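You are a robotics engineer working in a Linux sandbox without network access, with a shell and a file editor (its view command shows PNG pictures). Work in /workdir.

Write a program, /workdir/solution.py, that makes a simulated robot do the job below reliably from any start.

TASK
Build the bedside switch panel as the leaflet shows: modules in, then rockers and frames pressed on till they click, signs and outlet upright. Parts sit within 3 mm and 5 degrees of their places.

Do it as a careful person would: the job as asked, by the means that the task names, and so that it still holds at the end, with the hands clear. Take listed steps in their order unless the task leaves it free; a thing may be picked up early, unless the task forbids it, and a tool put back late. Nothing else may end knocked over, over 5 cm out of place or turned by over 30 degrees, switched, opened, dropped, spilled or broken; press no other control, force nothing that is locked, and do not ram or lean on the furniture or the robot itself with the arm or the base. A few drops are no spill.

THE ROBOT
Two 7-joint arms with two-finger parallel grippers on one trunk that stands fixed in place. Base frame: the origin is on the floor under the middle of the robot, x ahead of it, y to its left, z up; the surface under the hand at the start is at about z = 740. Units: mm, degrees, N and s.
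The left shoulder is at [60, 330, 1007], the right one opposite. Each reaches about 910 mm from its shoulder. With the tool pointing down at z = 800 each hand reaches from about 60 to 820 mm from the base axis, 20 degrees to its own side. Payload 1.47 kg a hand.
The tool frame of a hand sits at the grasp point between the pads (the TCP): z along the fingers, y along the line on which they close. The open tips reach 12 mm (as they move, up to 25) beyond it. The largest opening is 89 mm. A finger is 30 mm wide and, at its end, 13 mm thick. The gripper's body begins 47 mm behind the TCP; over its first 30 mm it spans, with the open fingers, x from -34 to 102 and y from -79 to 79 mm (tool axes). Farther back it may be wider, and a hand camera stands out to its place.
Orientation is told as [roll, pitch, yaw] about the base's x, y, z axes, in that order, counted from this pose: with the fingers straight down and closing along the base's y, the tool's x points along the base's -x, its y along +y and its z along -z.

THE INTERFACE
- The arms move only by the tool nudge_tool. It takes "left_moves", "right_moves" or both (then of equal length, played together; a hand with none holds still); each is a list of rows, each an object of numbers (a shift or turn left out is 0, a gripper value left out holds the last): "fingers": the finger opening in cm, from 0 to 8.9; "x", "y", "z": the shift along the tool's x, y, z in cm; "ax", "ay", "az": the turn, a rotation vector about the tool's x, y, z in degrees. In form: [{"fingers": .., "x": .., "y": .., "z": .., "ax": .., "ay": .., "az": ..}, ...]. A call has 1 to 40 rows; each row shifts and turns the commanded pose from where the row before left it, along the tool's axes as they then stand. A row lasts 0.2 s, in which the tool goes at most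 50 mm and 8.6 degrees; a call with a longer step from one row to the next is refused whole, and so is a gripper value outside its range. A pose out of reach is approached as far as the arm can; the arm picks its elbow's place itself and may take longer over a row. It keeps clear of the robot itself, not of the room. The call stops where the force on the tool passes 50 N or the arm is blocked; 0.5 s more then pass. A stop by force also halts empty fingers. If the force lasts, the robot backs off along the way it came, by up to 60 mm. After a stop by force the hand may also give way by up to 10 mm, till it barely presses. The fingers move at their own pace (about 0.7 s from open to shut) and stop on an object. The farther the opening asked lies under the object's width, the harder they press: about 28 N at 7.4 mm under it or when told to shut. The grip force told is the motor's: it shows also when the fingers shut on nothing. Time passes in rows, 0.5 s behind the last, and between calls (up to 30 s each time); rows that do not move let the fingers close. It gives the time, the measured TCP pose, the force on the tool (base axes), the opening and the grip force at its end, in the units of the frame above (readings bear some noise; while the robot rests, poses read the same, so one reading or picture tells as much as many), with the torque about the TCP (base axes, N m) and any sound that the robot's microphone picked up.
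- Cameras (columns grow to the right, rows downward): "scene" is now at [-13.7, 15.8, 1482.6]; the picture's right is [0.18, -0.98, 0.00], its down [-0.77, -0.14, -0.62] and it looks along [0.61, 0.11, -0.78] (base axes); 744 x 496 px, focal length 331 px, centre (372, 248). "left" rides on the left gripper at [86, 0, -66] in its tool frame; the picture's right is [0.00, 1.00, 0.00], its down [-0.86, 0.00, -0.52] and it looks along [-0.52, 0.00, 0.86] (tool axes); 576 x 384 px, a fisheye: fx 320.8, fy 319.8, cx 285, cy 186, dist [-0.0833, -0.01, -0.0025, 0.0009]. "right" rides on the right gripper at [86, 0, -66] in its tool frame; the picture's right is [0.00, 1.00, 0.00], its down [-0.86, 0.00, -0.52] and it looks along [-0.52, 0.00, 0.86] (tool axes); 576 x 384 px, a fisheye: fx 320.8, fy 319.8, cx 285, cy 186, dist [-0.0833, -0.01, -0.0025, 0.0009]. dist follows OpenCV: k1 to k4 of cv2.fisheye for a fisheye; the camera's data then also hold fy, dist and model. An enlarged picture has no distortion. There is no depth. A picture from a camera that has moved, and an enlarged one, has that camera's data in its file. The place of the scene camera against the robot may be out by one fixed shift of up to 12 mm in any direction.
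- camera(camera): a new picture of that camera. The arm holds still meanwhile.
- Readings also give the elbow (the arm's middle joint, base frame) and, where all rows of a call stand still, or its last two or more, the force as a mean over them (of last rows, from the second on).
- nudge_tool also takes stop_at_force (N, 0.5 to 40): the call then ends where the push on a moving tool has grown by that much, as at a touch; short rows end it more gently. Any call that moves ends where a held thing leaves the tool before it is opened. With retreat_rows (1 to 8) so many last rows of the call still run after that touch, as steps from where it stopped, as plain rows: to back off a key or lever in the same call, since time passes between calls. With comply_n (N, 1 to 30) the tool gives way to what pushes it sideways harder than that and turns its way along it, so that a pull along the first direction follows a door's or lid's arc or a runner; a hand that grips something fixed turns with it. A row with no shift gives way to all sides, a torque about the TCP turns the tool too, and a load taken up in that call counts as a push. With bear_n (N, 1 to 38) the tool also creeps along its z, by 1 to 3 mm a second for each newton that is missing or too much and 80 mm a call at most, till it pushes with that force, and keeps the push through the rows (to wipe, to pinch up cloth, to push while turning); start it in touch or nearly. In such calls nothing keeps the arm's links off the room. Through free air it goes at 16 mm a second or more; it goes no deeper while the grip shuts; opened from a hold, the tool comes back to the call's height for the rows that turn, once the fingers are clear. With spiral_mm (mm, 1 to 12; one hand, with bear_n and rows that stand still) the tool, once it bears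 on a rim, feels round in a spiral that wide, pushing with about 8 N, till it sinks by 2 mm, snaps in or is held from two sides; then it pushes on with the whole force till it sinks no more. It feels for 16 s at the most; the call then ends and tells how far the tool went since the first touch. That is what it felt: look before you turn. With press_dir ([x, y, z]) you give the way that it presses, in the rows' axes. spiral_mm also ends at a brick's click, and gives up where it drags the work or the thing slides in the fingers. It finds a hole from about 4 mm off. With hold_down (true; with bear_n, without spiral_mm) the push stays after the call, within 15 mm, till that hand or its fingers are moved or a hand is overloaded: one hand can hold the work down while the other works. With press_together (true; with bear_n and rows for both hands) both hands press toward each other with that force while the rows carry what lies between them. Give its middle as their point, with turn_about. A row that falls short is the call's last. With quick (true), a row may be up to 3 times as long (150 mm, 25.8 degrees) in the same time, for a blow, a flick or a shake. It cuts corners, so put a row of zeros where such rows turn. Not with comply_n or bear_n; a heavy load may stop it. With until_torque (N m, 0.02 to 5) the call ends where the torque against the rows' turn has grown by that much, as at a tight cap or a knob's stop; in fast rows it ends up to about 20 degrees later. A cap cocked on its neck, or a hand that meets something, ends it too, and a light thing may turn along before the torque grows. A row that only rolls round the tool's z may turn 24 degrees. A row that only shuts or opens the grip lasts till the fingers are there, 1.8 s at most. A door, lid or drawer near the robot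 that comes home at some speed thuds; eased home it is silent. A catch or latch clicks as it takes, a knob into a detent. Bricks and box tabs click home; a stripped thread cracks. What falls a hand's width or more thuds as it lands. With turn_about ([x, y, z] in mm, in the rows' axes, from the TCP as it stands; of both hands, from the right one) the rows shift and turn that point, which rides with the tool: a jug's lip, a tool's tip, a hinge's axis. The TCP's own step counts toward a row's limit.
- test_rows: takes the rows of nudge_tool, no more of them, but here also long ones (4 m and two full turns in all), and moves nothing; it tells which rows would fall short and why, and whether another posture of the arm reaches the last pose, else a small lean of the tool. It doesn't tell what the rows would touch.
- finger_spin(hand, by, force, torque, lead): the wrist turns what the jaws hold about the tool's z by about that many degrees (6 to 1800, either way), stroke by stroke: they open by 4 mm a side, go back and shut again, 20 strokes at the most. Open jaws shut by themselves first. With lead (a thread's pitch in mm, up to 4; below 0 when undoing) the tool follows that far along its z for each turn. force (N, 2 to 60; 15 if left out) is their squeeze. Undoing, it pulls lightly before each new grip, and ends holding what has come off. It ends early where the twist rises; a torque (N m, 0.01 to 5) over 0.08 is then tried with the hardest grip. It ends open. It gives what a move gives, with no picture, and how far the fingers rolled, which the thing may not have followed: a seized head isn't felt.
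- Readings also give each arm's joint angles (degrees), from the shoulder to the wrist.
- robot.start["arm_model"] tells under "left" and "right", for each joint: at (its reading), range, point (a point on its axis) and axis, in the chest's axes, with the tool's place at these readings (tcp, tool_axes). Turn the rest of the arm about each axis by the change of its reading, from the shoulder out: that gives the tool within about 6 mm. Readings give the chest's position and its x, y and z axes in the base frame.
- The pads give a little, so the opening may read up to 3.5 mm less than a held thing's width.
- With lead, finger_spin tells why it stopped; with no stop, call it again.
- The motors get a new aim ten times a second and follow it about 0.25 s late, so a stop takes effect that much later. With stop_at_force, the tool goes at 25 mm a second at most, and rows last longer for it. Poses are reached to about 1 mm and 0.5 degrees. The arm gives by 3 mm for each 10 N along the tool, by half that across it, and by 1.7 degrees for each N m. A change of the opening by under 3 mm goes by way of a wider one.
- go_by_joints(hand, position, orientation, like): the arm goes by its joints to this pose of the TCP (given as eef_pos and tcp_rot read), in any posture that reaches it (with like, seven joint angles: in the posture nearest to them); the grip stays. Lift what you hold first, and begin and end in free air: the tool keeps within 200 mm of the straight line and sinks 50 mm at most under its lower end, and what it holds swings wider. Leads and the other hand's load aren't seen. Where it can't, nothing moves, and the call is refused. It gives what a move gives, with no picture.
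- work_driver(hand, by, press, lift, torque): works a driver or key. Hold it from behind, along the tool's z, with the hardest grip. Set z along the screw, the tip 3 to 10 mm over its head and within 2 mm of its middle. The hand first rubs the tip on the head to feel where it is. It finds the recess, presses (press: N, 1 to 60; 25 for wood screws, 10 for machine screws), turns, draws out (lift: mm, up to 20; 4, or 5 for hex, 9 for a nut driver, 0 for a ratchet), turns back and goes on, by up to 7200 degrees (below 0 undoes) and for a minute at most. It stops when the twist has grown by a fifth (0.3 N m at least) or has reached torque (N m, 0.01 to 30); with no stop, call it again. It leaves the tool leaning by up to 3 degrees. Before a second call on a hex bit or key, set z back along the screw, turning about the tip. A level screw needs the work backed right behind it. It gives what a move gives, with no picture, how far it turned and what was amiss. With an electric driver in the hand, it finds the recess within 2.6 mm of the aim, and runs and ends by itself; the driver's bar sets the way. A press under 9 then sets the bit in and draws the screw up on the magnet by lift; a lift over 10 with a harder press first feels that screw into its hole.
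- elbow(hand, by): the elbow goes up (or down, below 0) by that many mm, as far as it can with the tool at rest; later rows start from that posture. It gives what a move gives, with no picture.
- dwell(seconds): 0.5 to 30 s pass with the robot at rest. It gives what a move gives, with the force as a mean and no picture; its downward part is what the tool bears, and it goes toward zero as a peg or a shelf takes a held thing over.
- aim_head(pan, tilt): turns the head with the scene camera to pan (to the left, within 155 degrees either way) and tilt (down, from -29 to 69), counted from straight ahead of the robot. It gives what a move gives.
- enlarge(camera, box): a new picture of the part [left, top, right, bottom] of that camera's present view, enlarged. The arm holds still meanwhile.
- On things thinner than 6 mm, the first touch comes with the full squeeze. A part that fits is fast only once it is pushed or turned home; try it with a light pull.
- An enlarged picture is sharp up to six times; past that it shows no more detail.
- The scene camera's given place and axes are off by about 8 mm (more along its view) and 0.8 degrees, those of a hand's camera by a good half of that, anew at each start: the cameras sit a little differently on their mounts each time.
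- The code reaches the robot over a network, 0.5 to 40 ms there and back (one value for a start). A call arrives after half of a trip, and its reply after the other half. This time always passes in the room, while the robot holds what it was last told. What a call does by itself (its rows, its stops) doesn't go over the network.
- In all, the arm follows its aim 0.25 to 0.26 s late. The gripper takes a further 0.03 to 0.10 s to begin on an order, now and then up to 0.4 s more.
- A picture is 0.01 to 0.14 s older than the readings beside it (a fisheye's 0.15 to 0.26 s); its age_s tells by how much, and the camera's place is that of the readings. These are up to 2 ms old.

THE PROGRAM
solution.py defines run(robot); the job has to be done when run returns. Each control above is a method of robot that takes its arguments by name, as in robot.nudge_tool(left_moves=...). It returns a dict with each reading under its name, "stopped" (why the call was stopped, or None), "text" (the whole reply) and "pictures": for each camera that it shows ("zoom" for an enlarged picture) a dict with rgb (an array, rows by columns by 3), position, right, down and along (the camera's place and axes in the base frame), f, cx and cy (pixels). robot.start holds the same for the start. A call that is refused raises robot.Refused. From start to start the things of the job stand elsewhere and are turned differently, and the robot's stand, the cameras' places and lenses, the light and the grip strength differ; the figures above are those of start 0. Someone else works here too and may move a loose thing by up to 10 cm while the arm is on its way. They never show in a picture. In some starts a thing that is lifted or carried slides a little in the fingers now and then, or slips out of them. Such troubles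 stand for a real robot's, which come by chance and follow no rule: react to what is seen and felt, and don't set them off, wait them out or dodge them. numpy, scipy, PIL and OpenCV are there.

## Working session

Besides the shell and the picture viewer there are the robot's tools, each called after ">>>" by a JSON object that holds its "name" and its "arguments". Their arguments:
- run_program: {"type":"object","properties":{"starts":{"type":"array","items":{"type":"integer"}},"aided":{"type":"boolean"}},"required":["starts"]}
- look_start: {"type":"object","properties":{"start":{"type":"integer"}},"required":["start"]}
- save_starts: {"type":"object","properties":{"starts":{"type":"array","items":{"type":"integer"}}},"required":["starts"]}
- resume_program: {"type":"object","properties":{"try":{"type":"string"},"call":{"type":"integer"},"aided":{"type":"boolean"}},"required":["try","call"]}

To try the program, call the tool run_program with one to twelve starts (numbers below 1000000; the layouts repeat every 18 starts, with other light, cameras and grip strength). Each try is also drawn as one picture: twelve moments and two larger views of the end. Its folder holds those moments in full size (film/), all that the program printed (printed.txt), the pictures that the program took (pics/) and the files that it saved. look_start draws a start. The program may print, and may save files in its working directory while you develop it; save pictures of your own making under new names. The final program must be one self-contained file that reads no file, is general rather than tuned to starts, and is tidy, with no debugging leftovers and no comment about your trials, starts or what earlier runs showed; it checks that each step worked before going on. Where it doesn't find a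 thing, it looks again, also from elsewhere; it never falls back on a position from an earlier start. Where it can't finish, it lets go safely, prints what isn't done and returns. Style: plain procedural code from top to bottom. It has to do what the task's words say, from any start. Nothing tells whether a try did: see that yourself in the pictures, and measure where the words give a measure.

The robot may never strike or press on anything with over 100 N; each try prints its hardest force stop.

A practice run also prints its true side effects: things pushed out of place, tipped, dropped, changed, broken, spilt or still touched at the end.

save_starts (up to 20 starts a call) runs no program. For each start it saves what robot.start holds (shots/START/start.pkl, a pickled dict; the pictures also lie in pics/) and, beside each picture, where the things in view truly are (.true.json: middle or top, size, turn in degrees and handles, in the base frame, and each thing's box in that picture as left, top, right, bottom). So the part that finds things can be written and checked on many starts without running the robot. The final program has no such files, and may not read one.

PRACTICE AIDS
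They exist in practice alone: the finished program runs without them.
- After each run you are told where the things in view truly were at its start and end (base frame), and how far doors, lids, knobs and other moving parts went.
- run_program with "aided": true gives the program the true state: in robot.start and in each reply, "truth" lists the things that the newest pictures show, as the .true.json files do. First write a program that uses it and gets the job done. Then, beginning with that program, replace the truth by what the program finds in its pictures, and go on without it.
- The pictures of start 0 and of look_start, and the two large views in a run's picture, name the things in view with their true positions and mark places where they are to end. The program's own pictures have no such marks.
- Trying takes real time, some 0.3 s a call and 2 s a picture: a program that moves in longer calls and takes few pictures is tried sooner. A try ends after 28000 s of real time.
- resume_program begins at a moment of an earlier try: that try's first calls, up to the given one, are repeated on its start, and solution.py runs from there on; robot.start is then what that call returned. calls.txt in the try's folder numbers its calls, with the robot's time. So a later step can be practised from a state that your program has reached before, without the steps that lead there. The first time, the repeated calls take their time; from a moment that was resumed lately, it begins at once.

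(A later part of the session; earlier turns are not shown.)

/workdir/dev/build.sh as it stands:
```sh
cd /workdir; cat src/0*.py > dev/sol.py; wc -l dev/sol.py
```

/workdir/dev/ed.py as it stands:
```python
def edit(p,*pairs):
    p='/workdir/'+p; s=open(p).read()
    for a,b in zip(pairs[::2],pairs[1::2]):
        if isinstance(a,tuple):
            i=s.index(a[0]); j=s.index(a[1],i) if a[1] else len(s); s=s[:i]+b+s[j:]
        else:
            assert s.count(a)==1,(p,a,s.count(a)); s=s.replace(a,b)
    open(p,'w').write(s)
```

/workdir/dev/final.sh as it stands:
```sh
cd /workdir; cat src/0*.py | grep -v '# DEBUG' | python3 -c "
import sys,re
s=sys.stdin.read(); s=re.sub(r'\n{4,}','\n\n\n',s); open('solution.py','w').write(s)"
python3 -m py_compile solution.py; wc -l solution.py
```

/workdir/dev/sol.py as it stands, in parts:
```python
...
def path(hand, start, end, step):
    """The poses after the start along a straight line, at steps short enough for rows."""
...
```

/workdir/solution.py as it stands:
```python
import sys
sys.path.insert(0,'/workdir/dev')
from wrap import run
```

```bash
cd /workdir; cat src/06*.py
```

```text
# ---------------------------------------------------------------- looking

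HAND_CAMERA = pose((86, 0, -66), np.array([[0, -0.856, -0.517], [1, 0, 0], [0, -0.517, 0.856]]))
GRIPPER_BODY = block(60, 110, -60, -47)
WORKPLACE = np.array([[170, -480, 740], [170, 560, 740], [880, -560, 740], [880, 660, 740], [1000, 0, 1030]])
MAT_SHADE = 0.45


def hand_view(job, hand, spot, span=280):
    """An enlarged view from a hand, so many of its camera's pixels wide, as near about a spot as can be."""
    call(job, "dwell", seconds=0.5)
    camera = job.robot.start["pictures"][hand]
    ray = moved(inverse(tool(job, hand) @ HAND_CAMERA), spot)
    angle = math.radians(angle_between(ray, Z))
    radius = camera["f"] * angle * (1 + camera["dist"][0] * angle ** 2)
    middle = ray[:2] / (length(ray[:2]) + 1e-9) * radius + [camera["cx"], camera["cy"]]
    corner = np.clip(middle - span / 2, 0, np.array(camera["rgb"].shape[1::-1]) - span).astype(int)
    view = view_of(call(job, "enlarge", camera=hand, box=np.r_[corner, corner + span].tolist())["pictures"]["zoom"])
    view.eye, view.white = job.bias[hand] @ view.eye @ job.mount[hand], job.white[hand]
    opening = opening_of(job, hand) + 3
    view.screens = [(tool(job, hand), np.array([*finger_blocks(opening, opening), GRIPPER_BODY]))]
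    return view


def head_view(job):
    """A sharp view of the table, put together from enlarged tiles."""
    whole = view_of(call(job, "camera", camera="scene")["pictures"]["scene"])
    size = np.array(whole.image.shape[1::-1])
    scope = project(whole, WORKPLACE)
    low, high, tile = np.maximum(scope.min(0), 0), np.minimum(scope.max(0), size), size * whole.f / 1300
    lefts, tops = (np.linspace(low[k], high[k] - tile[k], math.ceil((high[k] - low[k]) / tile[k])) for k in (0, 1))
    boxes = [[int(left), int(top), int(left + tile[0]), int(top + tile[1])] for top in tops for left in lefts]
    tiles = [view_of(call(job, "enlarge", camera="scene", box=box)["pictures"]["zoom"]) for box in boxes]
    view = stitched(whole, tiles)
    view.eye, view.white = view.eye @ job.mount["scene"], job.white["scene"]
    return view


def rail_colour(view, panel):
    """The colour of the panel's rails, which are a neutral grey."""
    points = np.array([(x + step, y, 0) for x in BAYS for step in range(-30, 31, 10) for y in (-32, 32)])
    points = points[in_sight(view, PANEL, panel, points)]
    return np.nanmedian(sample(view.image, project(view, moved(panel, points))[None])[0], 0)


def sight_panel(view, guess):
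    """The panel's pose in a hand's view, from a guess that may be some centimetres off; and how well it agrees."""
    maps = evidence(from_above(view, guess[:3, 3], (170, 280)))
    fits = []
    for rise in (0, 7, -7, 14, -14, 21, -21, 28, -28):
        at = sweep(maps, PANEL, [guess @ pose(Z * rise, turn(Z * yaw)) for yaw in np.arange(-6, 6.1, 1.5)], 42)[0][1]
        for radii in ((6, 4, 3, 2), (1.5, 1, 0.7)):
            at = fit(PANEL, at, [view], radii, (6, 6, 10, 1, 1, 3))
        fits.append((at, agreement(view, PANEL, at, 1.0)))
        if fits[-1][1] > 0.9:
            break
    return max(fits, key=lambda one: one[1])


def calibrate(job, hand):
    """Finds from four views of the panel how a hand's camera sits. Gives the panel's pose as that arm reads it."""
    marks = corners(block(120, 90, 0, 0, -60 * SIDES[hand]))[::2]
    guess, sightings, whites = job.panel, [], []
    for roll, tilt in ((90, 0), (0, 35), (0, -12), (-90, 0)):
        spot = moved(guess, marks.mean(0))
        camera = tool_pose(hand, spot, roll) @ pose(axes=turn(Y * tilt)) @ pose((0, 0, -110))
        swing(job, hand, camera)
        view = hand_view(job, hand, spot, 320)
        at, share = sight_panel(view, guess)
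        if share > 0.7:
            guess = levelled(at, at[2, 3])
            sightings.append((view.eye, moved(inverse(view.eye) @ at, marks)))
            whites.append(rail_colour(view, at))
    if len(sightings) < 3:
        return None

    def misses(values):
        mount, panel = pose(values[:3], turn(values[3:6])), guess @ pose(values[6:9], turn(Z * values[9]))
        apart = [moved(eye @ mount, seen) - moved(panel, marks) for eye, seen in sightings]
        return np.r_[np.ravel(apart) / 1.4, values[:3] / (15, 15, 25), values[3:6] / 0.6]

    values = least_squares(misses, np.zeros(10)).x
    job.mount[hand] = job.mount[hand] @ pose(values[:3], turn(values[3:6]))
    job.white[hand] = np.median(whites, 0)
    return guess @ pose(values[6:9], turn(Z * values[9]))


def panel_from_afar(view):
    """The panel's pose in a view of the head, or None."""
    at, score = rough_panel(view)
    for radii in ((8, 6, 4, 3), (2, 1.5, 1)):
        at = fit(PANEL, at, [view], radii, (10, 10, 12, 1, 1, 4))
    return at if score > 500 else None


def find_mat(view, panel):
    guess = panel @ pose((0, 82, MAT_TOP - PANEL_TOP))
    maps = evidence(from_above(view, guess[:3, 3], (300, 530), 0.8))
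    at = sweep(maps, MAT, [guess @ pose(axes=turn(Z * yaw)) for yaw in np.arange(-12, 12.1, 0.5)], 110)[0][1]
    return fit(MAT, at, [view], (4, 3, 2, 1.5), (4, 4, 0.01, 0.01, 0.01, 1))


def assembly(job):
    """The panel with what is in it, as a thing to look for; the parts have some play and count for less."""
    pieces = [(PANEL, np.zeros(3), 1)] + [(SHAPES[seat.kind], seat.at[:3, 3], 0.3) for seat in job.done]
    return Record(points=np.concatenate([one.points + place for one, place, _ in pieces]),
                  ways=np.concatenate([one.ways for one, _, _ in pieces]),
                  shares=np.concatenate([one.shares * weight for one, _, weight in pieces]),
                  blocks=np.concatenate([one.blocks + place for one, place, _ in pieces]))


def sight_seat(job, view, seat):
    """A seat's pose by a hand's view of the panel around it, or None if the panel is not there."""
    thing, anchor = assembly(job), pose(seat.at[:3, 3] * X)
    best, most = None, 0.45
    for shift in ((0, 0), (4, 0), (-4, 0), (0, 4), (0, -4)):
        at = fit(thing, job.panel @ pose((*shift, 0)), [view], (4, 3, 2, 1.2, 0.8, 0.5), (4, 4, 2, 0.3, 0.3, 1), anchor)
        share = agreement(view, thing, at, 0.7)
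        if share > most:
            best, most = at, share
        if most > 0.7:
            break
    job.note = most  # DEBUG
    if best is None:
        return None
    sight = moved(best, anchor[:3, 3]) - view.eye[:3, 3]
    place = shifted(best, sight * np.clip(PANEL_TOP - view.eye[2, 3] - sight[2], -1.5, 1.5) / sight[2]) @ seat.at
    place = levelled(place, place[2, 3])
    job.panel = levelled(place @ inverse(seat.at), PANEL_TOP)
    return place


def sight_held(view, thing, guess):
    """The pose of a part between the fingers, where it may have slid or lie the other way round; or None.

    One view tells depth poorly, so the part is taken to hang as low as guessed unless much speaks against it."""
    middle = pose(thing.middle)
    maps = evidence(from_above(view, moved(guess, thing.middle), 85), True)
    best, most = None, 0.2
    for spin, sunk in itertools.product((0, 180) if thing.family in ("rocker", "outlet") else (0,), (0, 3, 8)):
        level = guess @ middle @ pose(Z * -sunk, turn(Z * spin))
        poses = [level @ pose(axes=turn(Y * tip) @ turn(Z * skew)) @ inverse(middle)
                 for tip in range(-30, 31, 10) for skew in (-5, 0, 5)]
        for start in [level @ inverse(middle)] + [at for _, at in sweep(maps, thing, poses, 14)[:2]]:
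            at = fit(thing, start, [view], (3, 2, 1.2, 0.8, 0.5), (3, 1.5, 2 if sunk else 0.15, 1, 3, 2), middle)
            along, across, _ = np.abs(moved(inverse(guess) @ at, thing.middle))
            toll = angle_between(at[:3, 2], guess[:3, 2]) / 200 + 0.18 * ramp(along, 1, 4) + 0.12 * (sunk > 0)
            quality = worth(maps, thing, at)[1] - toll
            if quality > most + 0.02 and across < 3 and agreement(view, thing, at, 0.7) > 0.6:
                best, most = at, quality
    view.note = most  # DEBUG
    return best


def loose_things(job, but=None):
    return [(part.at, SHAPES[part.kind].hull) for part in job.loose if part is not but]


def known_things(job, but=None):
    return [(job.panel, [PANEL_BODY])] + seated(job) + loose_things(job, but)


def due_kinds(job):
    return [seat.kind for step in LEAFLET_STEPS for seat in step if not is_done(job, seat)]


def missing_kinds(job):
    kinds, surplus = due_kinds(job), []
    for part in job.loose:
        if part.kind in kinds:
            kinds.remove(part.kind)
        else:
            surplus.append(part.kind)
    for kind in surplus:
        strike_off(kinds, kind)
    return kinds


def is_done(job, seat):
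    return among(seat, job.done)


def look_alikes(job, part):
    """The kinds, of those still to be put in, for which a part may have been taken from afar or from behind."""
    family = SHAPES[part.kind].family
    return [kind for kind in SHAPES if kind in due_kinds(job) and kind != part.kind and SHAPES[kind].family == family]


def middle_of(part):
    return moved(part.at, SHAPES[part.kind].middle)


def face_up(part):
    return part.at[2, 2] > 0.7


def beyond_doubt(found):
    return found.quality > 0.35 and found.agreement > 0.82


def measure_neighbours(job, view, part):
    """Makes sure of the parts around one, as far as a close view shows them."""
    for other in job.loose:
        pixel = project(view, middle_of(other))
        shown = length(middle_of(other) - middle_of(part)) < 100 and 50 < pixel.min() and pixel.max() < 500
        if shown and other is not part and not other.sure:
            found = locate(job, [other.kind], singled_out(job, view, other), middle_of(other), 10, [other.at])[0]
            if beyond_doubt(found):
                other.at, other.sure = found.at, True


def singled_out(job, view, part):
    """A view with all that is known screened off, but for one part."""
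    return changed(view, screens=view.screens + known_things(job, part))


def before_panel(job, view, part):
    """Likewise, but with the panel, where it shows in this view, as a backdrop."""
    view, thing = changed(view, screens=view.screens + loose_things(job, part)), assembly(job)
    panel = fit(thing, job.panel, [view], (3, 2, 1.2, 0.8), (2, 2, 2, 0.2, 0.2, 0.5))
    return changed(view, backdrops=[(panel, thing)])


def inspect(job, view, part):
    """The best fits for a part from close by: as and where it was seen, else in any attitude, else farther around."""
    def sought(kinds, middle, reach, any_attitude):
        high = middle[2] > PANEL_TOP - 10 and inside(job.panel, PANEL_BODY, middle, reach)
        prepared = (before_panel if high else singled_out)(job, view, part)
        return locate(job, kinds, prepared, middle, reach, [part.at], any_attitude)

    spot, twins, fits = middle_of(part), look_alikes(job, part), []
    measure_neighbours(job, view, part)
    for any_attitude in () if part.fallen else (False, True):
        near = sought([part.kind] + (twins if any_attitude or face_up(part) else []), spot, 14, any_attitude)
        if beyond_doubt(near[0]):
            return near
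        fits += near
    for level in (MAT_TOP, PANEL_TOP) if inside(job.panel, PANEL_BODY, spot, 80) else (MAT_TOP,):
        fits += sought([part.kind], np.r_[spot[:2], level + SHAPES[part.kind].middle[2]], 80, True)
    return ranked(fits, 10)


def triangulate(job, part, views, leads):
    """The best fit for a part to several views of the panel: each lead is slid along its line of sight to suit all."""
    views = [before_panel(job, view, part) for view in views]
    backdrops = views[0].backdrops
    views = [changed(view, eye=backdrops[0][0] @ inverse(view.backdrops[0][0]) @ view.eye, backdrops=backdrops)
             for view in views]
    sights = [evidence(from_above(view, np.r_[part.at[:2, 3], PANEL_TOP], 175), True) for view in views]
    fits = []
    for lead in leads:
        thing = SHAPES[lead.kind]
        poses = np.array([lowered(lead.eye, thing, lead.at, level) for level in np.arange(TABLE_TOP, 810, 2)])
        start = poses[sum(support(maps, thing, poses) for maps in sights).argmax()]
        at = fit(thing, start, views, (4, 3, 2, 1.2, 0.8), (8, 8, 8, 10, 10, 10), pose(thing.middle))
        fits.append(judged(job, views, sights, lead.kind, at, lowest(thing, at) - 3))
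    job.note = fits  # DEBUG
    return ranked(fits, 1)[0]


def loose_part(found):
    return Record(kind=found.kind, at=found.at, sure=False, fallen=False, failures=[])


def take_stock(job, view, fallen):
    """Adds the missing parts that a wide view shows to those that are known. Gives spots worth a closer look."""
    points = moved(job.mat, np.array(list(itertools.product(range(-370, 371, 20), range(-140, 141, 20), [0]))))
    shade = np.nanmedian(np.r_[sample(view.image, project(view, points)[None])[0, :, 1], view.white[1] - MAT_SHADE])
    view.white = view.white + shade + MAT_SHADE - view.white[1]
    view.screens += known_things(job)
    parts, doubts = survey(job, view, missing_kinds(job), fallen)
    job.loose += [loose_part(found) for found in parts]
    families = {SHAPES[kind].family for kind in missing_kinds(job)}
    return [middle_of(found) for found in sorted(doubts, key=lambda found: -found.quality)
            if found.quality > 0.15 and SHAPES[found.kind].family in families]
```

```bash
cd /workdir; cat src/07*.py
```

```text
# ---------------------------------------------------------------- planning grips

PALM = np.array([block(72, 162, -77, -44), block(38, 40, -86, -44, 86), block(120, 112, -200, -85, -8),
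                 block(130, 130, -310, -200)])
TABLE_BODY = block(4000, 4000, 0, TABLE_TOP)
TILTS = (-28, -14, 0, 14, 28, 42, 55)


def gaps(poses, blocks, things):
    """For each pose of the blocks, how far they keep from the things; below 0 they overlap."""
    result = np.full(len(poses), np.inf)
    middles, halves = blocks.mean(1), np.ptp(blocks, axis=1) / 2
    for at, others in things:
        others = np.asarray(others)
        relative = inverse(at) @ poses
        own = relative[:, :3, :3].transpose(0, 2, 1)
        crossed = np.cross(np.eye(3)[:, None], own[:, None]).reshape(-1, 9, 3) + 1e-7
        normals = np.concatenate([np.broadcast_to(np.eye(3), own.shape), own, crossed / length(crossed)[..., None]], 1)
        normals = normals.transpose(0, 2, 1)
        apart = ((middles @ own + relative[:, None, :3, 3]) @ normals)[:, :, None] - (others.mean(1) @ normals)[:, None]
        spans = (halves @ np.abs(own @ normals))[:, :, None] + (np.ptp(others, axis=1) / 2 @ np.abs(normals))[:, None]
        result = np.minimum(result, (np.abs(apart) - spans).max(3).min((1, 2)))
    return result


def seated(job):
    return [(job.panel @ seat.at, SHAPES[seat.kind].hull) for seat in job.done]


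def surroundings(job, part):
    """What a hand has to keep off while it handles a part, and spots on the mat with the room around them."""
    leaflet, mat = LEAFLET_BODY + [[-3, 0, 0], [3, 3, 3]], MAT_BODY + [[-2, -2, 0], [2, 2, 0]]
    scene = Record(things=loose_things(job, part) + job.blocked + [(job.leaflet, [leaflet])],
                   panel=[(job.panel, [PANEL_BODY])] + seated(job),
                   floors=[(np.eye(4), [TABLE_BODY]), (job.mat, [mat])], stands={})
    grid = moved(job.mat, np.array(list(itertools.product(range(-348, 349, 12), range(-120, 121, 12), [2]))))
    room = gaps(np.array([pose(spot) for spot in grid]), block(0, 0, 0, 0)[None], scene.things + scene.panel)
    chosen = []
    for k in np.argsort(length(grid - job.panel[:3, 3]) / 1000 - np.minimum(room, 60)):
        if room[k] > 18 and (length(grid[chosen] - grid[k]) > 35).all():
            chosen.append(k)
    scene.spots, scene.room = grid[chosen], room[chosen]
    return scene


def clearance(scene, poses, width, opening, on_panel=False):
    """For each pose of a hand that closes on a width: how far it keeps from the things, and from the floors."""
    fingers = finger_blocks(width, opening)
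    things = scene.things + ([] if on_panel else scene.panel)
    floors = scene.floors + (scene.panel if on_panel else [])
    middle, spread = poses[:, :3, 3].mean(0), np.ptp(poses[:, :2, 3], axis=0).max()

    def near(reach):
        return [(at, blocks) for at, blocks in things
                if length(at[:2, 3] - middle[:2]) < reach + spread + np.abs(blocks).max()]

    return (np.minimum(gaps(poses, fingers, near(110)), gaps(poses, PALM, near(230) + floors)),
            gaps(poses, fingers, floors))


def reach_left(hand, poses):
    """For each tool pose, how much farther the arm could stretch; below 0 it or its wrist cannot get there."""
    fingers, outward = poses[:, :3, 2], (poses[:, :3, 3] - SHOULDERS[hand]) * [1, 1, 0]
    distance = length(outward)
    outward = outward / distance[:, None]
    lean_out, lean_aside = (fingers * outward).sum(1), np.cross(outward, fingers)[:, 2]
    back = fingers * lean_out[:, None] - outward
    wrist = poses[:, :3, 3] - 247 * fingers + 76 * back / length(back)[:, None] - SHOULDERS[hand]
    stretch = np.maximum(length(wrist), length(wrist + Z * 85))
    rolled = (poses[:, :3, 0] * outward).sum(1) < -0.85 * length(poses[:, :2, 0])
    awkward = rolled | (np.abs(lean_aside) > np.where(lean_out > 0.4, 0.35, 0.55)) | (lean_out < -0.55)
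    return np.where(awkward, -1, np.minimum(643 - stretch, distance - 170 - 300 * np.maximum(lean_out, 0)))


def in_vain(job, hand, poses):
    """Which tool poses are like one that the arm has failed to reach."""
    failed = np.reshape(job.out_of_reach[hand], (-1, 1, 4, 4))
    return ((length((poses - failed)[..., :2, 3]) < 25) & ((poses * failed)[..., :3, :3].sum((2, 3)) > 2.8)).any(0)


def ease(job, hand, poses):
    """How comfortable tool poses are for an arm; minus infinity for those that it cannot take."""
    left = reach_left(hand, poses)
    return np.where((left > 0) & ~in_vain(job, hand, poses), ramp(left, 0, 60) + 0.5 * (hand == job.hand), -np.inf)


def twist(job, hand, poses):
    """A toll on turning a hand far from how it stands."""
    return 0.4 * (1 - poses[:, :3, 0] @ job.aim[hand][:3, 0])


def on_panel(job, part):
    return bool(inside(job.panel, PANEL_BODY, middle_of(part)))


def straight_plans(job, scene, part, seat, margin):
    """Ways to take a part by its ends, square, and carry it straight to its seat; the best first."""
    thing = SHAPES[part.kind]
    if angle_between(part.at[:3, 2], Z) > 20:
        return []
    handle = thing.handles[0][0]
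    width = np.ptp(handle[:, 1])
    choices = np.array(list(itertools.product((0,) if seat.offset else (0, -3, 3), (1.4, 2.9), (0, 180))))
    grips = np.array([pose((seat.offset + shift, 0, handle[0, 2] + rise + fingertip(width)), turn(Z * roll) @ TOOL_DOWN)
                      for shift, rise, roll in choices])
    ends = job.panel @ seat.at @ grips
    found = []
    for spin, play in itertools.product((0, 180) if thing.family in ("module", "frame") else (0,), (12, 7)):
        at, opening = part.at @ pose(axes=turn(Z * spin)), min(width + play, WIDEST)
        beside, below = clearance(scene, at @ grips, width, opening, on_panel(job, part))
        merits = 2 * ramp(beside, 0, 5) + play / 10 - np.abs(choices[:, 0]) / 4 - choices[:, 1]
        for hand in SIDES:
            rolls = np.array([[posture(hand, one)[1] for one in poses] for poses in (at @ grips, ends)])
            totals = merits + ease(job, hand, at @ grips) + ease(job, hand, ends) - twist(job, hand, at @ grips)
            totals -= np.abs(rolls[0] - rolls[1]) / 200 + ramp(np.abs(rolls).max(0), 115, 150)
            totals = np.where((beside > margin) & (below > 0.4), totals, -np.inf)
            best = totals.argmax()
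            found.append(Record(merit=totals[best], hand=hand, grip=at @ grips[best], held=inverse(grips[best]),
                                width=width, opening=opening, slim=False, end=ends[best], rest=None))
    return best_first(job, found)


def over_grip(plan):
    """Where a hand waits to look at the part that it is about to take: drawn back, and with its camera not low."""
    tilt = math.degrees(math.asin(plan.grip[2, 0]))
    tips = plan.grip @ pose(Z * 20, turn(Y * -min(tilt, 0)))
    return shifted(tips @ pose(Z * -105), Z * 85 * (1 - math.cos(math.radians(max(tilt, 0)))))


def best_first(job, plans):
    """Those of the plans that a hand can wait over and carry out, the best first."""
    def feasible(plan):
        hover = over_grip(plan)[None]
        return reach_left(plan.hand, hover)[0] > -25 and not in_vain(job, plan.hand, hover)[0]

    return sorted((plan for plan in plans if np.isfinite(plan.merit) and feasible(plan)), key=lambda plan: -plan.merit)


def upper_side(at):
    """The axis of a part, with its sign, that points up the most."""
    axis = np.abs(at[2, :3]).argmax()
    return np.eye(3)[axis] * np.sign(at[2, axis])


def holds(job, scene, part, margin):
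    """Sets of like ways to take hold of a part: for each handle, side and tilt, the tool poses and their merits."""
    thing = SHAPES[part.kind]
    its_floor = [(pose(Z * (lowest(thing, part.at) - TABLE_TOP)), [TABLE_BODY])]
    sideways = (-4, 0, 4) if thing.family == "frame" else range(-14, 15, 2)
    shifts = np.array([(x, 0, z) for x in sideways for z in (-12, -8, -5, -3, -1.2, 3)])
    for (handle, axis), side, skew in itertools.product(thing.handles, (1, -1), (0,) if margin > 2 else (0, -12, 12)):
        across, size = side * part.at[:3, axis], np.ptp(handle, axis=0)
        if abs(across[2]) > 0.68:
            continue
        ahead = np.cross(across, -Z) / length(across[:2])
        axes = np.array([ahead, across, np.cross(ahead, across)]).T
        upright = pose(moved(part.at, handle.mean(0)), axes @ turn(X * skew))
        counts = np.where(np.arange(3) == axis, 1, np.ceil(size)).astype(int)
        face = moved(part.at, handle[0] + (np.indices(counts).reshape(3, -1).T + 0.5) / counts * size)
        face -= across * size[axis] / 2 * np.sign(across @ upright[:3, 2])
        bottom = moved(inverse(upright), face)[:, 2].max() + 0.5
        width, opening = size[axis], min(size[axis] + 10, WIDEST)
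        for tilt in TILTS:
            poses = np.tile(upright @ pose(axes=turn(Y * tilt)), (len(shifts), 1, 1))
            tips = moved(upright, shifts + Z * (bottom - 15 * abs(math.sin(math.radians(tilt)))))
            poses[:, :3, 3] = tips - poses[0, :3, 2] * fingertip(width)
            local = (face - tips[:, None]) @ poses[0, :3, :3]
            areas = ((np.abs(local[..., 0]) < 15) & (np.abs(local[..., 2] + 17) < 17)).mean(1) * size.prod() / width
            use = (areas > 30) & (np.maximum(*(reach_left(hand, poses) for hand in SIDES)) > 0)
            if not use.any():
                continue
            poses, areas = poses[use], areas[use]
            beside, below = clearance(scene, poses, width, opening, on_panel(job, part))
            below = np.minimum(below, gaps(poses, finger_blocks(width, width), its_floor))
            merits = 3 * np.sqrt(ramp(areas, 20, 140)) + 2 * ramp(beside, 0, 6) + ramp(below, 0, 5)
            merits -= np.abs(shifts[use, 0]) / 30 + steepness(tilt) + abs(across[2]) + abs(skew) / 12
            merits -= opening - width < 6
            use = (beside > margin) & (below > 0.8)
            if use.any():
                yield Record(poses=poses[use], merits=merits[use], slim=areas[use] < 60, width=width, opening=opening)


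def steepness(tilt):
    return max(tilt, -2 * tilt) ** 2 / 3000


def set_downs(thing, held, up):
    """Tilts of the tool at which a held part, when let go, settles with a side up; each with a toll."""
    toward = held[:3, :3] @ up
    if abs(toward[1]) > 0.3:
        return []
    exact = math.degrees(math.atan2(toward[0], -toward[2]))
    size = np.ptp(thing.corners, axis=0)
    tipping = math.degrees(math.atan2(np.abs(np.cross(held[1, :3], up)) @ size - 2.6, np.abs(up) @ size))
    tilts = [(exact + share * tipping, 2 * abs(share)) for share in (0, -0.3, 0.3, -0.55, 0.55)]
    return [(tilt, toll + steepness(tilt)) for tilt, toll in tilts if TILTS[0] - 2 < tilt < TILTS[-1] + 2]


def hang(thing, helds, width, tilt):
    """For each hold, with the tool at a tilt: how far the part hangs under the TCP, and under the fingers."""
    tilted = pose(axes=TOOL_DOWN @ turn(Y * tilt))
    rows = (tilted @ helds)[..., 2, :]
    bottom = (rows[..., :3] @ thing.corners.T).min(-1) + rows[..., 3]
    return -bottom, moved(tilted, corners(finger_blocks(width, width)))[:, 2].min() - bottom


def regrips(job, scene, part, margin, shift):
    """Ways to take a part and set it down more nearly face up or, if a shift will do, just elsewhere; best first."""
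    thing, now = SHAPES[part.kind], upper_side(part.at)
    ups = [up for up in np.concatenate([np.eye(3), -np.eye(3)]) if up @ Z > now @ Z or shift and up @ now > 0]
    found = []
    for hold in holds(job, scene, part, margin) if ups else ():
        helds = np.linalg.inv(hold.poses) @ part.at
        for up, hand in itertools.product(ups, SIDES):
            for tilt, toll in set_downs(thing, helds[0], up):
                free = hang(thing, helds, hold.width, tilt)[1]
                merits = hold.merits + ramp(free, -2, 4) + ease(job, hand, hold.poses) - twist(job, hand, hold.poses)
                merits = np.where(free > -2, merits - 12 * bool(part.failures) * hold.slim, -np.inf)
                best = merits.argmax()
                found.append(Record(merit=merits[best] - toll + 10 * (up @ Z), hand=hand, grip=hold.poses[best],
                                    held=helds[best], width=hold.width, opening=hold.opening,
                                    slim=hold.slim[best], tilt=tilt, up=up))
    return best_first(job, found)


def put_downs(job, scene, part, seat, plan):
    """The plan of a regrip, completed in turn by each place on the mat where it can end; the best first."""
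    thing, hand, goal = SHAPES[part.kind], plan.hand, (job.panel @ seat.at)[:3, 3]
    rolls = np.arange(-135, 136, 15)
    if hand not in scene.stands:
        scene.stands[hand] = np.array([[tool_pose(hand, spot, roll) for roll in rolls] for spot in scene.spots])
    ends = scene.stands[hand] @ pose(axes=turn(Y * plan.tilt))
    ends[..., :3, 3] -= ends[..., :3, :3] @ moved(plan.held, thing.middle)
    under_tcp, under_fingers = hang(thing, plan.held, plan.width, plan.tilt)
    ends[..., 2, 3] = MAT_TOP + under_tcp - min(under_fingers, 0)
    outward = {one: (scene.spots - SHOULDERS[one])[:, :2] for one in SIDES}
    merits = 2 * ramp(scene.room, 20, 60) - (length(scene.spots - part.at[:3, 3]) + length(scene.spots - goal)) / 400
    merits = merits[:, None] + ease(job, hand, ends.reshape(-1, 4, 4)).reshape(-1, len(rolls)) - np.abs(rolls) / 200
    if plan.up @ Z > 0:
        takers = [length(outward[one]) for one in SIDES if length((goal - SHOULDERS[one])[:2]) < 710]
        merits += 10 * ramp(np.min(takers or [length(outward[hand])], 0), 715, 670)[:, None]
    else:
        leaning = scene.stands[hand][:, len(rolls) // 2] @ pose(Z * -14, turn(Y * TILTS[-1])) @ pose(Z * -24)
        merits += 3 * (gaps(leaning, PALM, scene.things + scene.panel) > 3)[:, None]
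        merits += 2 * ramp(length(outward[hand]), 640, 560)[:, None]
        hinges = (ends @ plan.held)[..., :2, 0 if plan.up @ Y else 1]
        merits -= 5 * np.abs((hinges * outward[hand][:, None]).sum(2)) / length(outward[hand])[:, None]
    order = [k for k in np.argsort(-merits.ravel())[:120] if np.isfinite(merits.flat[k])]
    if order:
        ends, merits = ends.reshape(-1, 4, 4)[order], merits.ravel()[order]
        room = np.minimum(clearance(scene, ends, plan.width, plan.opening)[0],
                          gaps(ends @ plan.held, thing.hull, scene.things + scene.panel) - 3)
        for k in np.argsort(-merits - 2 * ramp(room, 4, 14)):
            if room[k] > 4:
                yield changed(plan, end=ends[k], rest=come_to_rest(thing, ends[k] @ plan.held, plan.up))


def come_to_rest(thing, at, up):
    """The pose in which a part ends that is let go on one edge and falls flat, with a side up."""
    points = moved(at, thing.corners)
    edge = points[points[:, 2].argmin()]
    rest = pose(edge, turn(turn_between(at[:3, :3] @ up, Z))) @ pose(-edge) @ at
    return shifted(rest, Z * (MAT_TOP - lowest(thing, rest)))


def detours(job, scene, part, seat, margin, shift):
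    """Ways to take a part to a spot on the mat from where it can go on to its seat; the best first."""
    dead_ends = []
    for regrip in regrips(job, scene, part, margin, shift)[:40 if shift else 6]:
        fresh = (plan for plan in put_downs(job, scene, part, seat, regrip)
                 if not any(alike(plan.rest, other, 30, 40) for other in dead_ends))
        for plan in itertools.islice(fresh, 3):
            later = changed(part, at=plan.rest, failures=[])
            if straight_plans(job, scene, later, seat, 2.5) or any(detours(job, scene, later, seat, 2.5, False)):
                yield plan
                break
            dead_ends.append(plan.rest)
        if len(dead_ends) > (20 if shift else 3):
            return


def choose_plan(job, part, seat, only_aside=False):
    """The best next step for a part, with as much room around the fingers as can be had; None if there is none."""
    scene = surroundings(job, part)
    for margin in (2.5, 0.5, -1.5):
        straight = [] if only_aside else straight_plans(job, scene, part, seat, margin)
        for plan in itertools.chain(straight, detours(job, scene, part, seat, margin, True)):
            if sum(alike(plan.grip, grip, 8, 12) for grip in part.failures) < 2:
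                return plan
    return None
```

```bash
cd /workdir; cat src/08*.py src/09*.py
```

```text
# ---------------------------------------------------------------- handling

CARRY_HEIGHT = 816.0
NOTHING = np.zeros((0, 3))


def overhang(at, load=NOTHING):
    """How far the fingers, or the corners of what they hold, hang under the TCP."""
    return -(np.concatenate([corners(finger_blocks(50, 50)), load]) @ at[2, :3]).min()


def raised(at, height):
    return shifted(at, Z * max(height - at[2, 3], 0))


def route(job, hand, start, target, height):
    """Poses by which a tool crosses from over one pose to over another, clear of the leaflet.

    If it is much tilted at an end it crosses higher, since the arm then changes its posture and dips."""
    steep = max(start[2, 2], target[2, 2]) > -0.85
    first, last = (raised(at, height + 60 * steep) for at in (start, target))
    leaflet, back = [(job.leaflet, [LEAFLET_BODY])], -100 * job.mat[:3, 1]
    wanted = min(gaps(np.array([first, last]), PALM, leaflet).min() - 2, 25)
    for stops in ([], [shifted(first, back)], [shifted(last, back)], [shifted(first, back), shifted(last, back)]):
        way = [first, *stops, last]
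        if gaps(np.concatenate([path(hand, *leg, 30) for leg in zip(way, way[1:])]), PALM, leaflet).min() > wanted:
            break
    return way


def holding(job, hand, width):
    return abs(opening_of(job, hand) - width) < 3.6


def travel(job, hand, target, load=NOTHING):
    """Takes a tool, open or with a load, to a pose or as near over it as is safe. Tells whether it got there."""
    width = opening_of(job, hand) if len(load) else WIDEST
    for _ in range(3):
        height = CARRY_HEIGHT + max(overhang(job.aim[hand], load), overhang(target, load))
        first, *way = route(job, hand, job.aim[hand], target, height)
        if not alike(first, job.aim[hand], 3, 1):
            glide(job, hand, first, step=25)
        if not len(load) and opening_of(job, hand) < WIDEST - 3:
            set_fingers(job, hand, WIDEST)
        for stop in way:
            if holding(job, hand, width):
                swing(job, hand, stop)
        end = raised(target, height)
        if holding(job, hand, width) and end[2, 3] < way[-1][2, 3] - 1 and alike(tool(job, hand), way[-1], 30, 10):
            glide(job, hand, end, step=25)
        if not holding(job, hand, width):
            return False
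        if alike(tool(job, hand), end, 5, 3):
            return True
    job.out_of_reach[hand].append(target)
    return False


def lower(job, hand, target, step=5.0, force=6.0):
    """Goes down to a pose, or till the tool meets something. Gives the height that is left."""
    glide(job, hand, target, step=step, stop_at_force=force)
    return tool(job, hand)[2, 3] - target[2, 3]


def rise(job, hand, height, step=15.0):
    """Straight up. After a push the aim of the arm lies deeper than the tool, so it may take a second go."""
    goal = tool(job, hand)[2, 3] + height
    for _ in range(3):
        job.aim[hand] = tool(job, hand)
        if goal - job.aim[hand][2, 3] > 4:
            glide(job, hand, shifted(job.aim[hand], Z * (goal - job.aim[hand][2, 3])), step=step)


def rest(job):
    if job.hand:
        travel(job, job.hand, rest_pose(job.hand))
        job.hand = None


def take_over(job, hand):
    if job.hand != hand:
        rest(job)
        job.hand = hand


def overlook(job, spot, distance, roll=0, tilt=20):
    """A hand and a pose for it from which its camera looks down on a spot; at a tilt of 0 it does so at a slant."""
    def merit(hand, at, toll):
        room = gaps(at[None], PALM, [(job.leaflet, [LEAFLET_BODY])])[0]
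        return (max(ease(job, hand, at[None])[0], -9) - 9 * (room < 15) - toll
                - length(spot - SHOULDERS[hand]) / 1000 - abs(posture(hand, at)[1] - roll) / 60)

    choices = [(hand, tool_pose(hand, spot, roll + spin) @ pose(axes=turn(Y * (tilt + tip))) @ pose(Z * -distance),
                abs(tip) / 50) for hand in SIDES for tip in (0, -15, 15) for spin in (0, -60, 60)]
    return max(choices, key=lambda one: merit(*one))[:2]


def forget(job, part):
    job.loose = [one for one in job.loose if one is not part]


def examine(job, part, plan=None):
    """Measures a part from where a plan starts and, in doubt, from other sides. Forgets it if it is not there.

    On the panel a part may rest at any height, so there it always takes two views."""
    start, hint, views, leads = changed(part), None, [], []
    for roll, tilt in ((0, 20), (70, 0), (-70, 0)):
        spot = middle_of(part)
        hand, hover = (plan.hand, over_grip(plan)) if plan and not roll else overlook(job, spot, 130, roll, tilt)
        take_over(job, hand)
        travel(job, hand, hover)
        views.append(hand_view(job, hand, spot, 340 if part.fallen else 280))
        fits = inspect(job, views[-1], part)
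        found, sure = fits[0], beyond_doubt(fits[0]) and not on_panel(job, fits[0])
        leads += fits + [changed(start, eye=views[0].eye)] * (not roll)
        if roll and not sure and inside(job.panel, PANEL_BODY, np.array([spot, middle_of(found)]), 30).any():
            found = triangulate(job, part, views, leads)
            sure = found.quality > 0.18 and found.agreement > 0.75
        likely = found.quality > 0.3 and found.quality + found.agreement > 1.05
        if sure or likely and hint and alike(found.at, hint.at, 3, 8):
            part.kind, part.at, part.sure, part.fallen = found.kind, found.at, True, False
            return True
        if likely:
            hint, part.at = found, found.at
        elif roll and not hint and found.agreement < 0.6:
            break
    job.phantoms += [] if part.sure else [(part.kind, start.at)]
    forget(job, part)
    return False


def take(job, part, plan):
    """Grips a part as planned. Gives its pose in the tool's frame, or None with the hand clear again."""
    hand, grip = plan.hand, plan.grip
    clear = max(PANEL_TOP + 14 - grip[2, 3] + overhang(grip), 18)
    glide(job, hand, shifted(grip, Z * (clear + 8)), opening=plan.opening)
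    settle(job, hand, shifted(grip, Z * clear), 1.2)
    if plan.opening - plan.width < 6 and lower(job, hand, shifted(grip, Z * 17)) < 3:
        settle(job, hand, shifted(grip, Z * 15), 0.5)
    if plan.slim:
        lower(job, hand, shifted(grip, Z * 3))
        lower(job, hand, shifted(grip, Z * -3), 1.0, 4.0)
        glide(job, hand, shifted(job.aim[hand], Z * 1.5))
    else:
        lower(job, hand, grip)
    if tool(job, hand)[2, 3] - grip[2, 3] < 3.5:
        set_fingers(job, hand, plan.width - SQUEEZE)
        if holding(job, hand, plan.width):
            held = inverse(tool(job, hand)) @ grip @ plan.held
            held[1, 3] = plan.held[1, 3]
            return held
        set_fingers(job, hand, plan.opening)
    rise(job, hand, 40)
    part.failures.append(grip)
    return None


def mark_dropped(job, part, plan):
    """Notes that a part has left the fingers and has to be looked for under them."""
    at = tool(job, plan.hand) @ plan.held
    part.at, part.fallen = shifted(at, Z * (ground(job, at[:3, 3]) - lowest(SHAPES[part.kind], at))), True
    print("Slipped out of the fingers:", part.kind)


def put_down(job, part, seat, plan):
    """Sets a held part down on the mat, where planned or, if something is in the way, elsewhere."""
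    thing, hand = SHAPES[part.kind], plan.hand
    for attempt in range(4):
        arrived = travel(job, hand, plan.end, moved(plan.held, thing.corners))
        left = lower(job, hand, shifted(plan.end, Z * 6)) + 6 if arrived else math.inf
        if left < 8:
            lower(job, hand, shifted(plan.end, Z * -6), 2.0, 4.0)
        if not holding(job, hand, plan.width):
            return mark_dropped(job, part, plan)
        if left < 8 or attempt == 3:
            break
        job.blocked.append((plan.rest, thing.hull))
        plan = next(put_downs(job, surroundings(job, part), part, seat, plan), plan)
    set_fingers(job, hand, plan.opening + 4 * (plan.opening < 80))
    part.at, part.failures = plan.rest, []
    rise(job, hand, 35)


def line_up(job, hand, part, seat, plan):
    """Brings a held part just over its seat by sight. Gives the seat's pose, or None if the part cannot go in so."""
    thing = SHAPES[part.kind]
    for look in range(4):
        guess = tool(job, hand) @ plan.held
        view = hand_view(job, hand, moved(guess, thing.middle), 340 if thing.family == "frame" else 280)
        at = sight_held(view, thing, guess)
        if at is None and not among(seat, job.unseen):
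            job.unseen.append(seat)
            return None
        at = guess if at is None else at
        plan.held = inverse(tool(job, hand)) @ at
        view.screens.append((at, thing.hull))
        place = sight_seat(job, view, seat)
        if place is None:
            job.panel_lost = True
            return None
        fingers = corners(finger_blocks(plan.width, plan.width)[::2])
        tips = moved(inverse(plan.held), fingers[fingers[:, 2] > 0])
        crowded = seat.offset and tips[:, 0].mean() * np.sign(seat.offset) < abs(seat.offset) - 4
        if at[:3, 0] @ place[:3, 0] < 0 or crowded or tips[:, 2].min() + seat.at[2, 3] < -1.5:
            return None
        miss = inverse(place) @ at
        job.miss = miss  # DEBUG
        aligned = length(miss[:2, 3]) < 0.3 + 0.2 * look and length(turn_vector(miss)) < 1.5
        if aligned and miss[2, 3] < seat.guided + 3.2:
            break
        target = place @ pose(Z * (seat.guided + 2)) @ inverse(plan.held)
        aside = shifted(target, place[:3, 0] * np.sign(seat.offset) * 2.5 * (thing.family == "rocker"))
        if miss[2, 3] > seat.guided + 10:
            glide(job, hand, shifted(aside, Z * 20))
            if lower(job, hand, shifted(aside, Z * 4)) > 3:
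                return None
        if miss[2, 3] > seat.guided + 3 and not alike(aside, target, 1, 1):
            settle(job, hand, aside, 1.0)
        settle(job, hand, target, 0.35)
        if not holding(job, hand, plan.width):
            return None
    return place


def press_home(job, hand, part, seat, plan, place):
    """Lowers a lined-up part into its seat, feeling for it if need be. Tells whether it got home.

    A frame that is down around the rockers is not worked about, since that pops them off."""
    home, snaps = place @ inverse(plan.held), job.snaps

    def gap():
        return (tool(job, hand) - home)[2, 3]

    def is_home():
        if seat.clicks and job.snaps > snaps:
            return gap() < 5
        return gap() < {"rocker": -math.inf, "frame": 1.5}.get(SHAPES[part.kind].family, 3.5)

    def sink():
        lower(job, hand, shifted(job.aim[hand], Z * (-gap() - 2.5)), 1.5 if seat.clicks else 2.5)

    sink()
    for force, options in ((6, {}), (8, {"spiral_mm": 2.5}), (14, {})):
        before = gap()
        if not is_home() and holding(job, hand, plan.width):
            bear(job, hand, force, **options)
            if not is_home() and 2 < gap() < before - 2.5:
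                sink()
    drag = (tool(job, hand) - home)[:3, 3] * (X + Y)
    if is_home() and length(drag) > 2.5:
        job.panel = shifted(job.panel, drag)
    return is_home()


def press_on(job, seat):
    """Presses on a part that lies at its place: with both fingers on a frame, with one edge of them on a rocker."""
    opening, tilt, edge = (58, 0, 0) if seat.kind == "frame" else (0, 10, 14)
    top = job.panel @ seat.at @ pose(2 * SHAPES[seat.kind].middle)
    tips = pose(axes=TOOL_DOWN @ turn(Y * tilt)) @ pose((edge, 0, -fingertip(opening)))
    choices = [(hand, top @ pose(axes=turn(Z * roll)) @ tips) for hand in SIDES for roll in (0, 180)]
    hand, touch = max(choices, key=lambda one: (ease(job, one[0], one[1][None]) - twist(job, one[0], one[1][None]))[0])
    take_over(job, hand)
    if travel(job, hand, touch):
        snaps = job.snaps
        set_fingers(job, hand, opening)
        settle(job, hand, shifted(touch, Z * 12), 0.8)
        lower(job, hand, shifted(touch, Z * -3), 1.5, 4.0)
        if job.snaps == snaps:
            bear(job, hand, 10)
        rise(job, hand, 25)


def all_fast(job, seats):
    """Whether, by the sounds heard, as many catches hold as these seats have."""
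    return job.snaps - job.pops >= sum(seat.clicks for seat in seats)


def make_fast(job, last, snapped):
    """Presses on rockers and frames, from the one put on last outward, till all are fast. Tells whether they are.

    If that one has snapped in, what is loose is most likely a rocker."""
    def remoteness(seat):
        return abs(seat.at[0, 3] - last.at[0, 3]) + 40 * (snapped and seat.kind == "frame")

    seats = [seat for seat in job.done + [last] if seat.clicks]
    for seat in sorted(seats, key=remoteness):
        if not all_fast(job, seats):
            press_on(job, seat)
    return all_fast(job, seats)


def sits_well(job, seat):
    """Whether the view from the working hand shows a module at its place in the panel."""
    thing = SHAPES[seat.kind]
    view = hand_view(job, job.hand, moved(job.panel @ seat.at, thing.middle + Z * 10))
    fingers, view.screens = view.screens, view.screens + [(job.panel @ seat.at, thing.hull)]
    place = sight_seat(job, view, seat)
    if place is None:
        return False
    view.screens = fingers + [(place @ inverse(seat.at), assembly(job).blocks)]
    at = fit(thing, place, [view], (2, 1.2, 0.8, 0.5), (1, 1, 2, 1, 1, 1), pose(Z * 30))
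    job.miss, job.note = inverse(place) @ at, agreement(view, thing, at, 0.7)  # DEBUG
    return alike(at @ pose(Z * 30), place @ pose(Z * 30), 2.2, 4) and agreement(view, thing, at, 0.7) > 0.75


def found_seated(job, seat):
    """Whether a part that left the fingers sits in its seat after all: it snapped in, or two views of three show it."""
    if seat.clicks:
        return all_fast(job, job.done + [seat])
    verdicts = []
    for roll in (0, 70, -70):
        if len(verdicts) < 2 or verdicts[0] != verdicts[1]:
            hand, hover = overlook(job, (job.panel @ seat.at)[:3, 3] + Z * 30, 90, roll)
            take_over(job, hand)
            travel(job, hand, hover)
            verdicts.append(sits_well(job, seat))
    return verdicts[-1]


def mark_done(job, part, seat):
    forget(job, part)
    job.done.append(seat)


def put_in(job, part, seat, plan):
    """Takes a held part to its seat and puts it in; if that fails, the part is set down on the mat."""
    thing, hand = SHAPES[part.kind], plan.hand
    if travel(job, hand, job.panel @ seat.at @ inverse(plan.held), moved(plan.held, thing.corners)):
        for _ in range(3):
            place = line_up(job, hand, part, seat, plan) if holding(job, hand, plan.width) else None
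            if place is None:
                break
            over, snaps = job.aim[hand], job.snaps
            if press_home(job, hand, part, seat, plan, place):
                part.at, part.fallen, snapped = job.panel @ seat.at, True, job.snaps > snaps
                set_fingers(job, hand, plan.width + 12)
                rise(job, hand, 14, 7)
                rise(job, hand, 32)
                if (make_fast(job, seat, snapped) or snapped) if seat.clicks else sits_well(job, seat):
                    mark_done(job, part, seat)
                return
            rise(job, hand, max(over[2, 3] + 3 - tool(job, hand)[2, 3], 6), 4)
    if not holding(job, hand, plan.width):
        return mark_dropped(job, part, plan)
    part.failures.append(plan.grip)
    plan.up, plan.tilt = Z, min(set_downs(thing, plan.held, Z) or [(0, 0)], key=lambda one: one[1])[0]
    back = changed(plan, end=plan.grip, rest=part.at)
    put_down(job, part, seat, next(put_downs(job, surroundings(job, part), part, seat, plan), back))


# ---------------------------------------------------------------- the job

def get_bearings(job):
    """Finds the panel, calibrates the cameras on it, and finds the mat, the leaflet and the parts."""
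    call(job, "aim_head", pan=5, tilt=55)
    view = head_view(job)
    seen = panel_from_afar(view)
    if seen is None:
        return False
    job.panel = levelled(seen, PANEL_TOP)
    for hand in SIDES:
        own = calibrate(job, hand)
        swing(job, hand, rest_pose(hand))
        if own is None or hand != "left" and not alike(own, job.panel, 14, 1.5):
            return False
        job.panel = levelled(own, PANEL_TOP) if hand == "left" else job.panel
        change = job.panel @ inverse(own)
        job.bias[hand], job.aim[hand] = change @ job.bias[hand], change @ job.aim[hand]
    eye = job.panel @ inverse(seen) @ view.eye
    job.mount["scene"], view.eye = job.mount["scene"] @ inverse(view.eye) @ eye, eye
    view.white = job.white["scene"] = rail_colour(view, job.panel)
    job.mat = find_mat(view, job.panel)
    job.leaflet = find_leaflet(view, job.mat)
    search(job, lambda: not missing_kinds(job), view, False)
    return True


def overview(job):
    """A view from the head with the arms at rest; it also tells where the panel is if that has been lost."""
    rest(job)
    view = head_view(job)
    seen = panel_from_afar(view)
    if seen is not None and (job.panel_lost or not alike(seen, job.panel, 12, 3)):
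        job.panel, job.panel_lost = levelled(seen, PANEL_TOP), False
    return view


def search(job, content, view, fallen=True):
    """Takes stock from a view of the head and then, till content, from the hands over place after place."""
    leads = take_stock(job, view, fallen)[:3]
    tour = [(-330, -80), (-380, 170), (-130, 170), (-80, -80), (80, -80), (330, -80), (380, 170), (130, 170)]
    seen = []
    for spot in leads + list(moved(job.mat, np.c_[tour, np.zeros(len(tour))])):
        if not content() and all(length(spot - other) > 70 for other in seen):
            seen.append(spot)
            hand, target = overlook(job, spot, 230)
            take_over(job, hand)
            if travel(job, hand, target):
                take_stock(job, hand_view(job, hand, spot, 384), True)


def candidate(job, seat):
    """The part to fetch for a seat: parts and seats of a kind are paired from left to right."""
    def leftward(at):
        return moved(inverse(job.panel), at[:3, 3])[0]

    parts = sorted((part for part in job.loose if part.kind == seat.kind), key=lambda part: leftward(part.at))
    if not parts:
        kinds = [part.kind for part in job.loose]
        spare = [part for part in job.loose if kinds.count(part.kind) > due_kinds(job).count(part.kind)]
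        doubtful = [part for part in spare if not (part.sure and face_up(part))]
        return next((part for part in doubtful if seat.kind in look_alikes(job, part)), None)
    before = sum(one.kind == seat.kind and one.at[0, 3] < seat.at[0, 3] and not is_done(job, one)
                 for step in LEAFLET_STEPS for one in step)
    return parts[min(before, len(parts) - 1)]


def find_part(job, seat):
    """Gives a part for a seat. If none is known, it is looked for on the table and then on the panel."""
    if candidate(job, seat) is None:
        search(job, lambda: candidate(job, seat), overview(job))
    for bay in sorted(BAYS, key=lambda x: abs(x - seat.at[0, 3])):
        if candidate(job, seat) is None:
            job.loose.append(Record(kind=seat.kind, at=job.panel @ pose(X * bay), sure=False, fallen=True, failures=[]))
            examine(job, job.loose[-1])
    return candidate(job, seat)


def approach(job, part, seat, only_aside=False):
    """Takes a hand over a part, measures it, and gives the plan for it; None if it is gone or cannot be taken."""
    kind = part.kind
    plan = None if part.fallen else choose_plan(job, part, seat, only_aside)
    for look in range(4):
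        if not examine(job, part, plan) or part.kind != kind:
            return None
        plan = choose_plan(job, part, seat, only_aside)
        if plan is None or plan.hand == job.hand and alike(over_grip(plan), tool(job, job.hand), 45, 35):
            return plan
        if plan.hand == job.hand and look > 0 and travel(job, plan.hand, over_grip(plan)):
            return plan
    return None


def make_room(job, part):
    """Moves the nearest neighbour of a part that cannot be taken."""
    for other in sorted(job.loose, key=lambda one: length((one.at - part.at)[:3, 3]))[1:3]:
        seat = next(seat for step in LEAFLET_STEPS for seat in step if seat.kind == other.kind)
        job.blocked.append((pose(part.at[:3, 3]), [block(130, 130, -30, -10)]))
        plan = approach(job, other, seat, True)
        if plan:
            plan.held = take(job, other, plan)
            if plan.held is not None:
                put_down(job, other, seat, plan)
                if other.fallen:
                    examine(job, other)
                return


def fill(job, seat):
    """Fetches a part for a seat and puts it in, by way of the mat where it has to be gripped anew."""
    part = None
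    for _ in range(10):
        if job.panel_lost:
            overview(job)
        if not among(part, job.loose) or part.kind != seat.kind:
            part = find_part(job, seat)
        if (part is None or length((part.at - job.panel @ seat.at)[:2, 3]) < 45) and found_seated(job, seat):
            return mark_done(job, part, seat)
        if part is None:
            return
        kind, plan = part.kind, approach(job, part, seat)
        if kind != seat.kind and face_up(part):
            continue
        if plan:
            plan.held = take(job, part, plan)
            if plan.held is not None:
                deliver = put_in if plan.rest is None else put_down
                deliver(job, part, seat, plan)
        elif among(part, job.loose) and part.kind == kind:
            make_room(job, part)
            part.failures = []
        if is_done(job, seat):
            return


def is_next(job, seat, step):
    """Whether a seat is empty, and no empty one beside it has to be filled first."""
    first = [one for one in step if seat.offset and not one.offset and abs(one.at[0, 3] - seat.at[0, 3]) < 35]
    return not is_done(job, seat) and all(is_done(job, one) for one in first)


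def run(robot):
    cameras = (*SIDES, "scene")
    job = Record(robot=robot, readings=dict(robot.start), snaps=0, pops=0, hand=None, aim={},
                 loose=[], done=[], blocked=[], phantoms=[], unseen=[], panel_lost=False,
                 bias={hand: np.eye(4) for hand in SIDES}, out_of_reach={hand: [] for hand in SIDES},
                 mount={name: np.eye(4) for name in cameras}, white={name: np.zeros(3) for name in cameras})
    for hand in SIDES:
        job.aim[hand] = tool(job, hand)
        if not go_by_joints(job, hand, rest_pose(hand)):
            swing(job, hand, rest_pose(hand))
    if not any(get_bearings(job) for _ in range(3)):
        print("Not done: the panel was not found, so nothing was put in.")
        return
    for step in LEAFLET_STEPS:
        for seat in step + step:
            if is_next(job, seat, step):
                fill(job, seat)
        if not all(is_done(job, seat) for seat in step):
            break
    rest(job)
    undone = due_kinds(job) + ["a rocker or frame that came loose"] * (not all_fast(job, job.done))
    print("Not done: " + ", ".join(undone) + "." if undone else "The panel is built.")
```

```bash
cd /workdir; python3 - <<'E'
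import sys; sys.path.insert(0,'dev')
from ed import edit
import glob
f=glob.glob('src/08*.py')[0]
edit(f, "seats = [seat for seat in job.done + [last] if seat.clicks]", "seats = [seat for seat in [last] + job.done if seat.clicks]")
E
sh dev/build.sh; sh dev/final.sh; grep -n -i -E "debug|trace|\.note|\.miss|open\(|pickle|truth|import " solution.py; grep -n "#" solution.py | head -30; awk 'length>120' solution.py | wc -l; python3 -m pyflakes solution.py 2>&1 | head
```

```text
2020 dev/sol.py
2011 solution.py
10:import itertools
11:import math
12:from types import SimpleNamespace as Record
14:import cv2
15:import numpy as np
16:from numpy.lib.stride_tricks import sliding_window_view
17:from scipy.optimize import least_squares
18:from scipy.spatial import ConvexHull
19:from scipy.spatial.transform import Rotation
22:# ---------------------------------------------------------------- geometry
125:# ---------------------------------------------------------------- the things and the leaflet's plan
239:# ---------------------------------------------------------------- pictures
399:# ---------------------------------------------------------------- finding things in pictures
792:# ---------------------------------------------------------------- the arms
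935:# ---------------------------------------------------------------- looking
1209:# ---------------------------------------------------------------- planning grips
1501:# ---------------------------------------------------------------- handling
1849:# ---------------------------------------------------------------- the job
0
python3.13: No module named pyflakes
```

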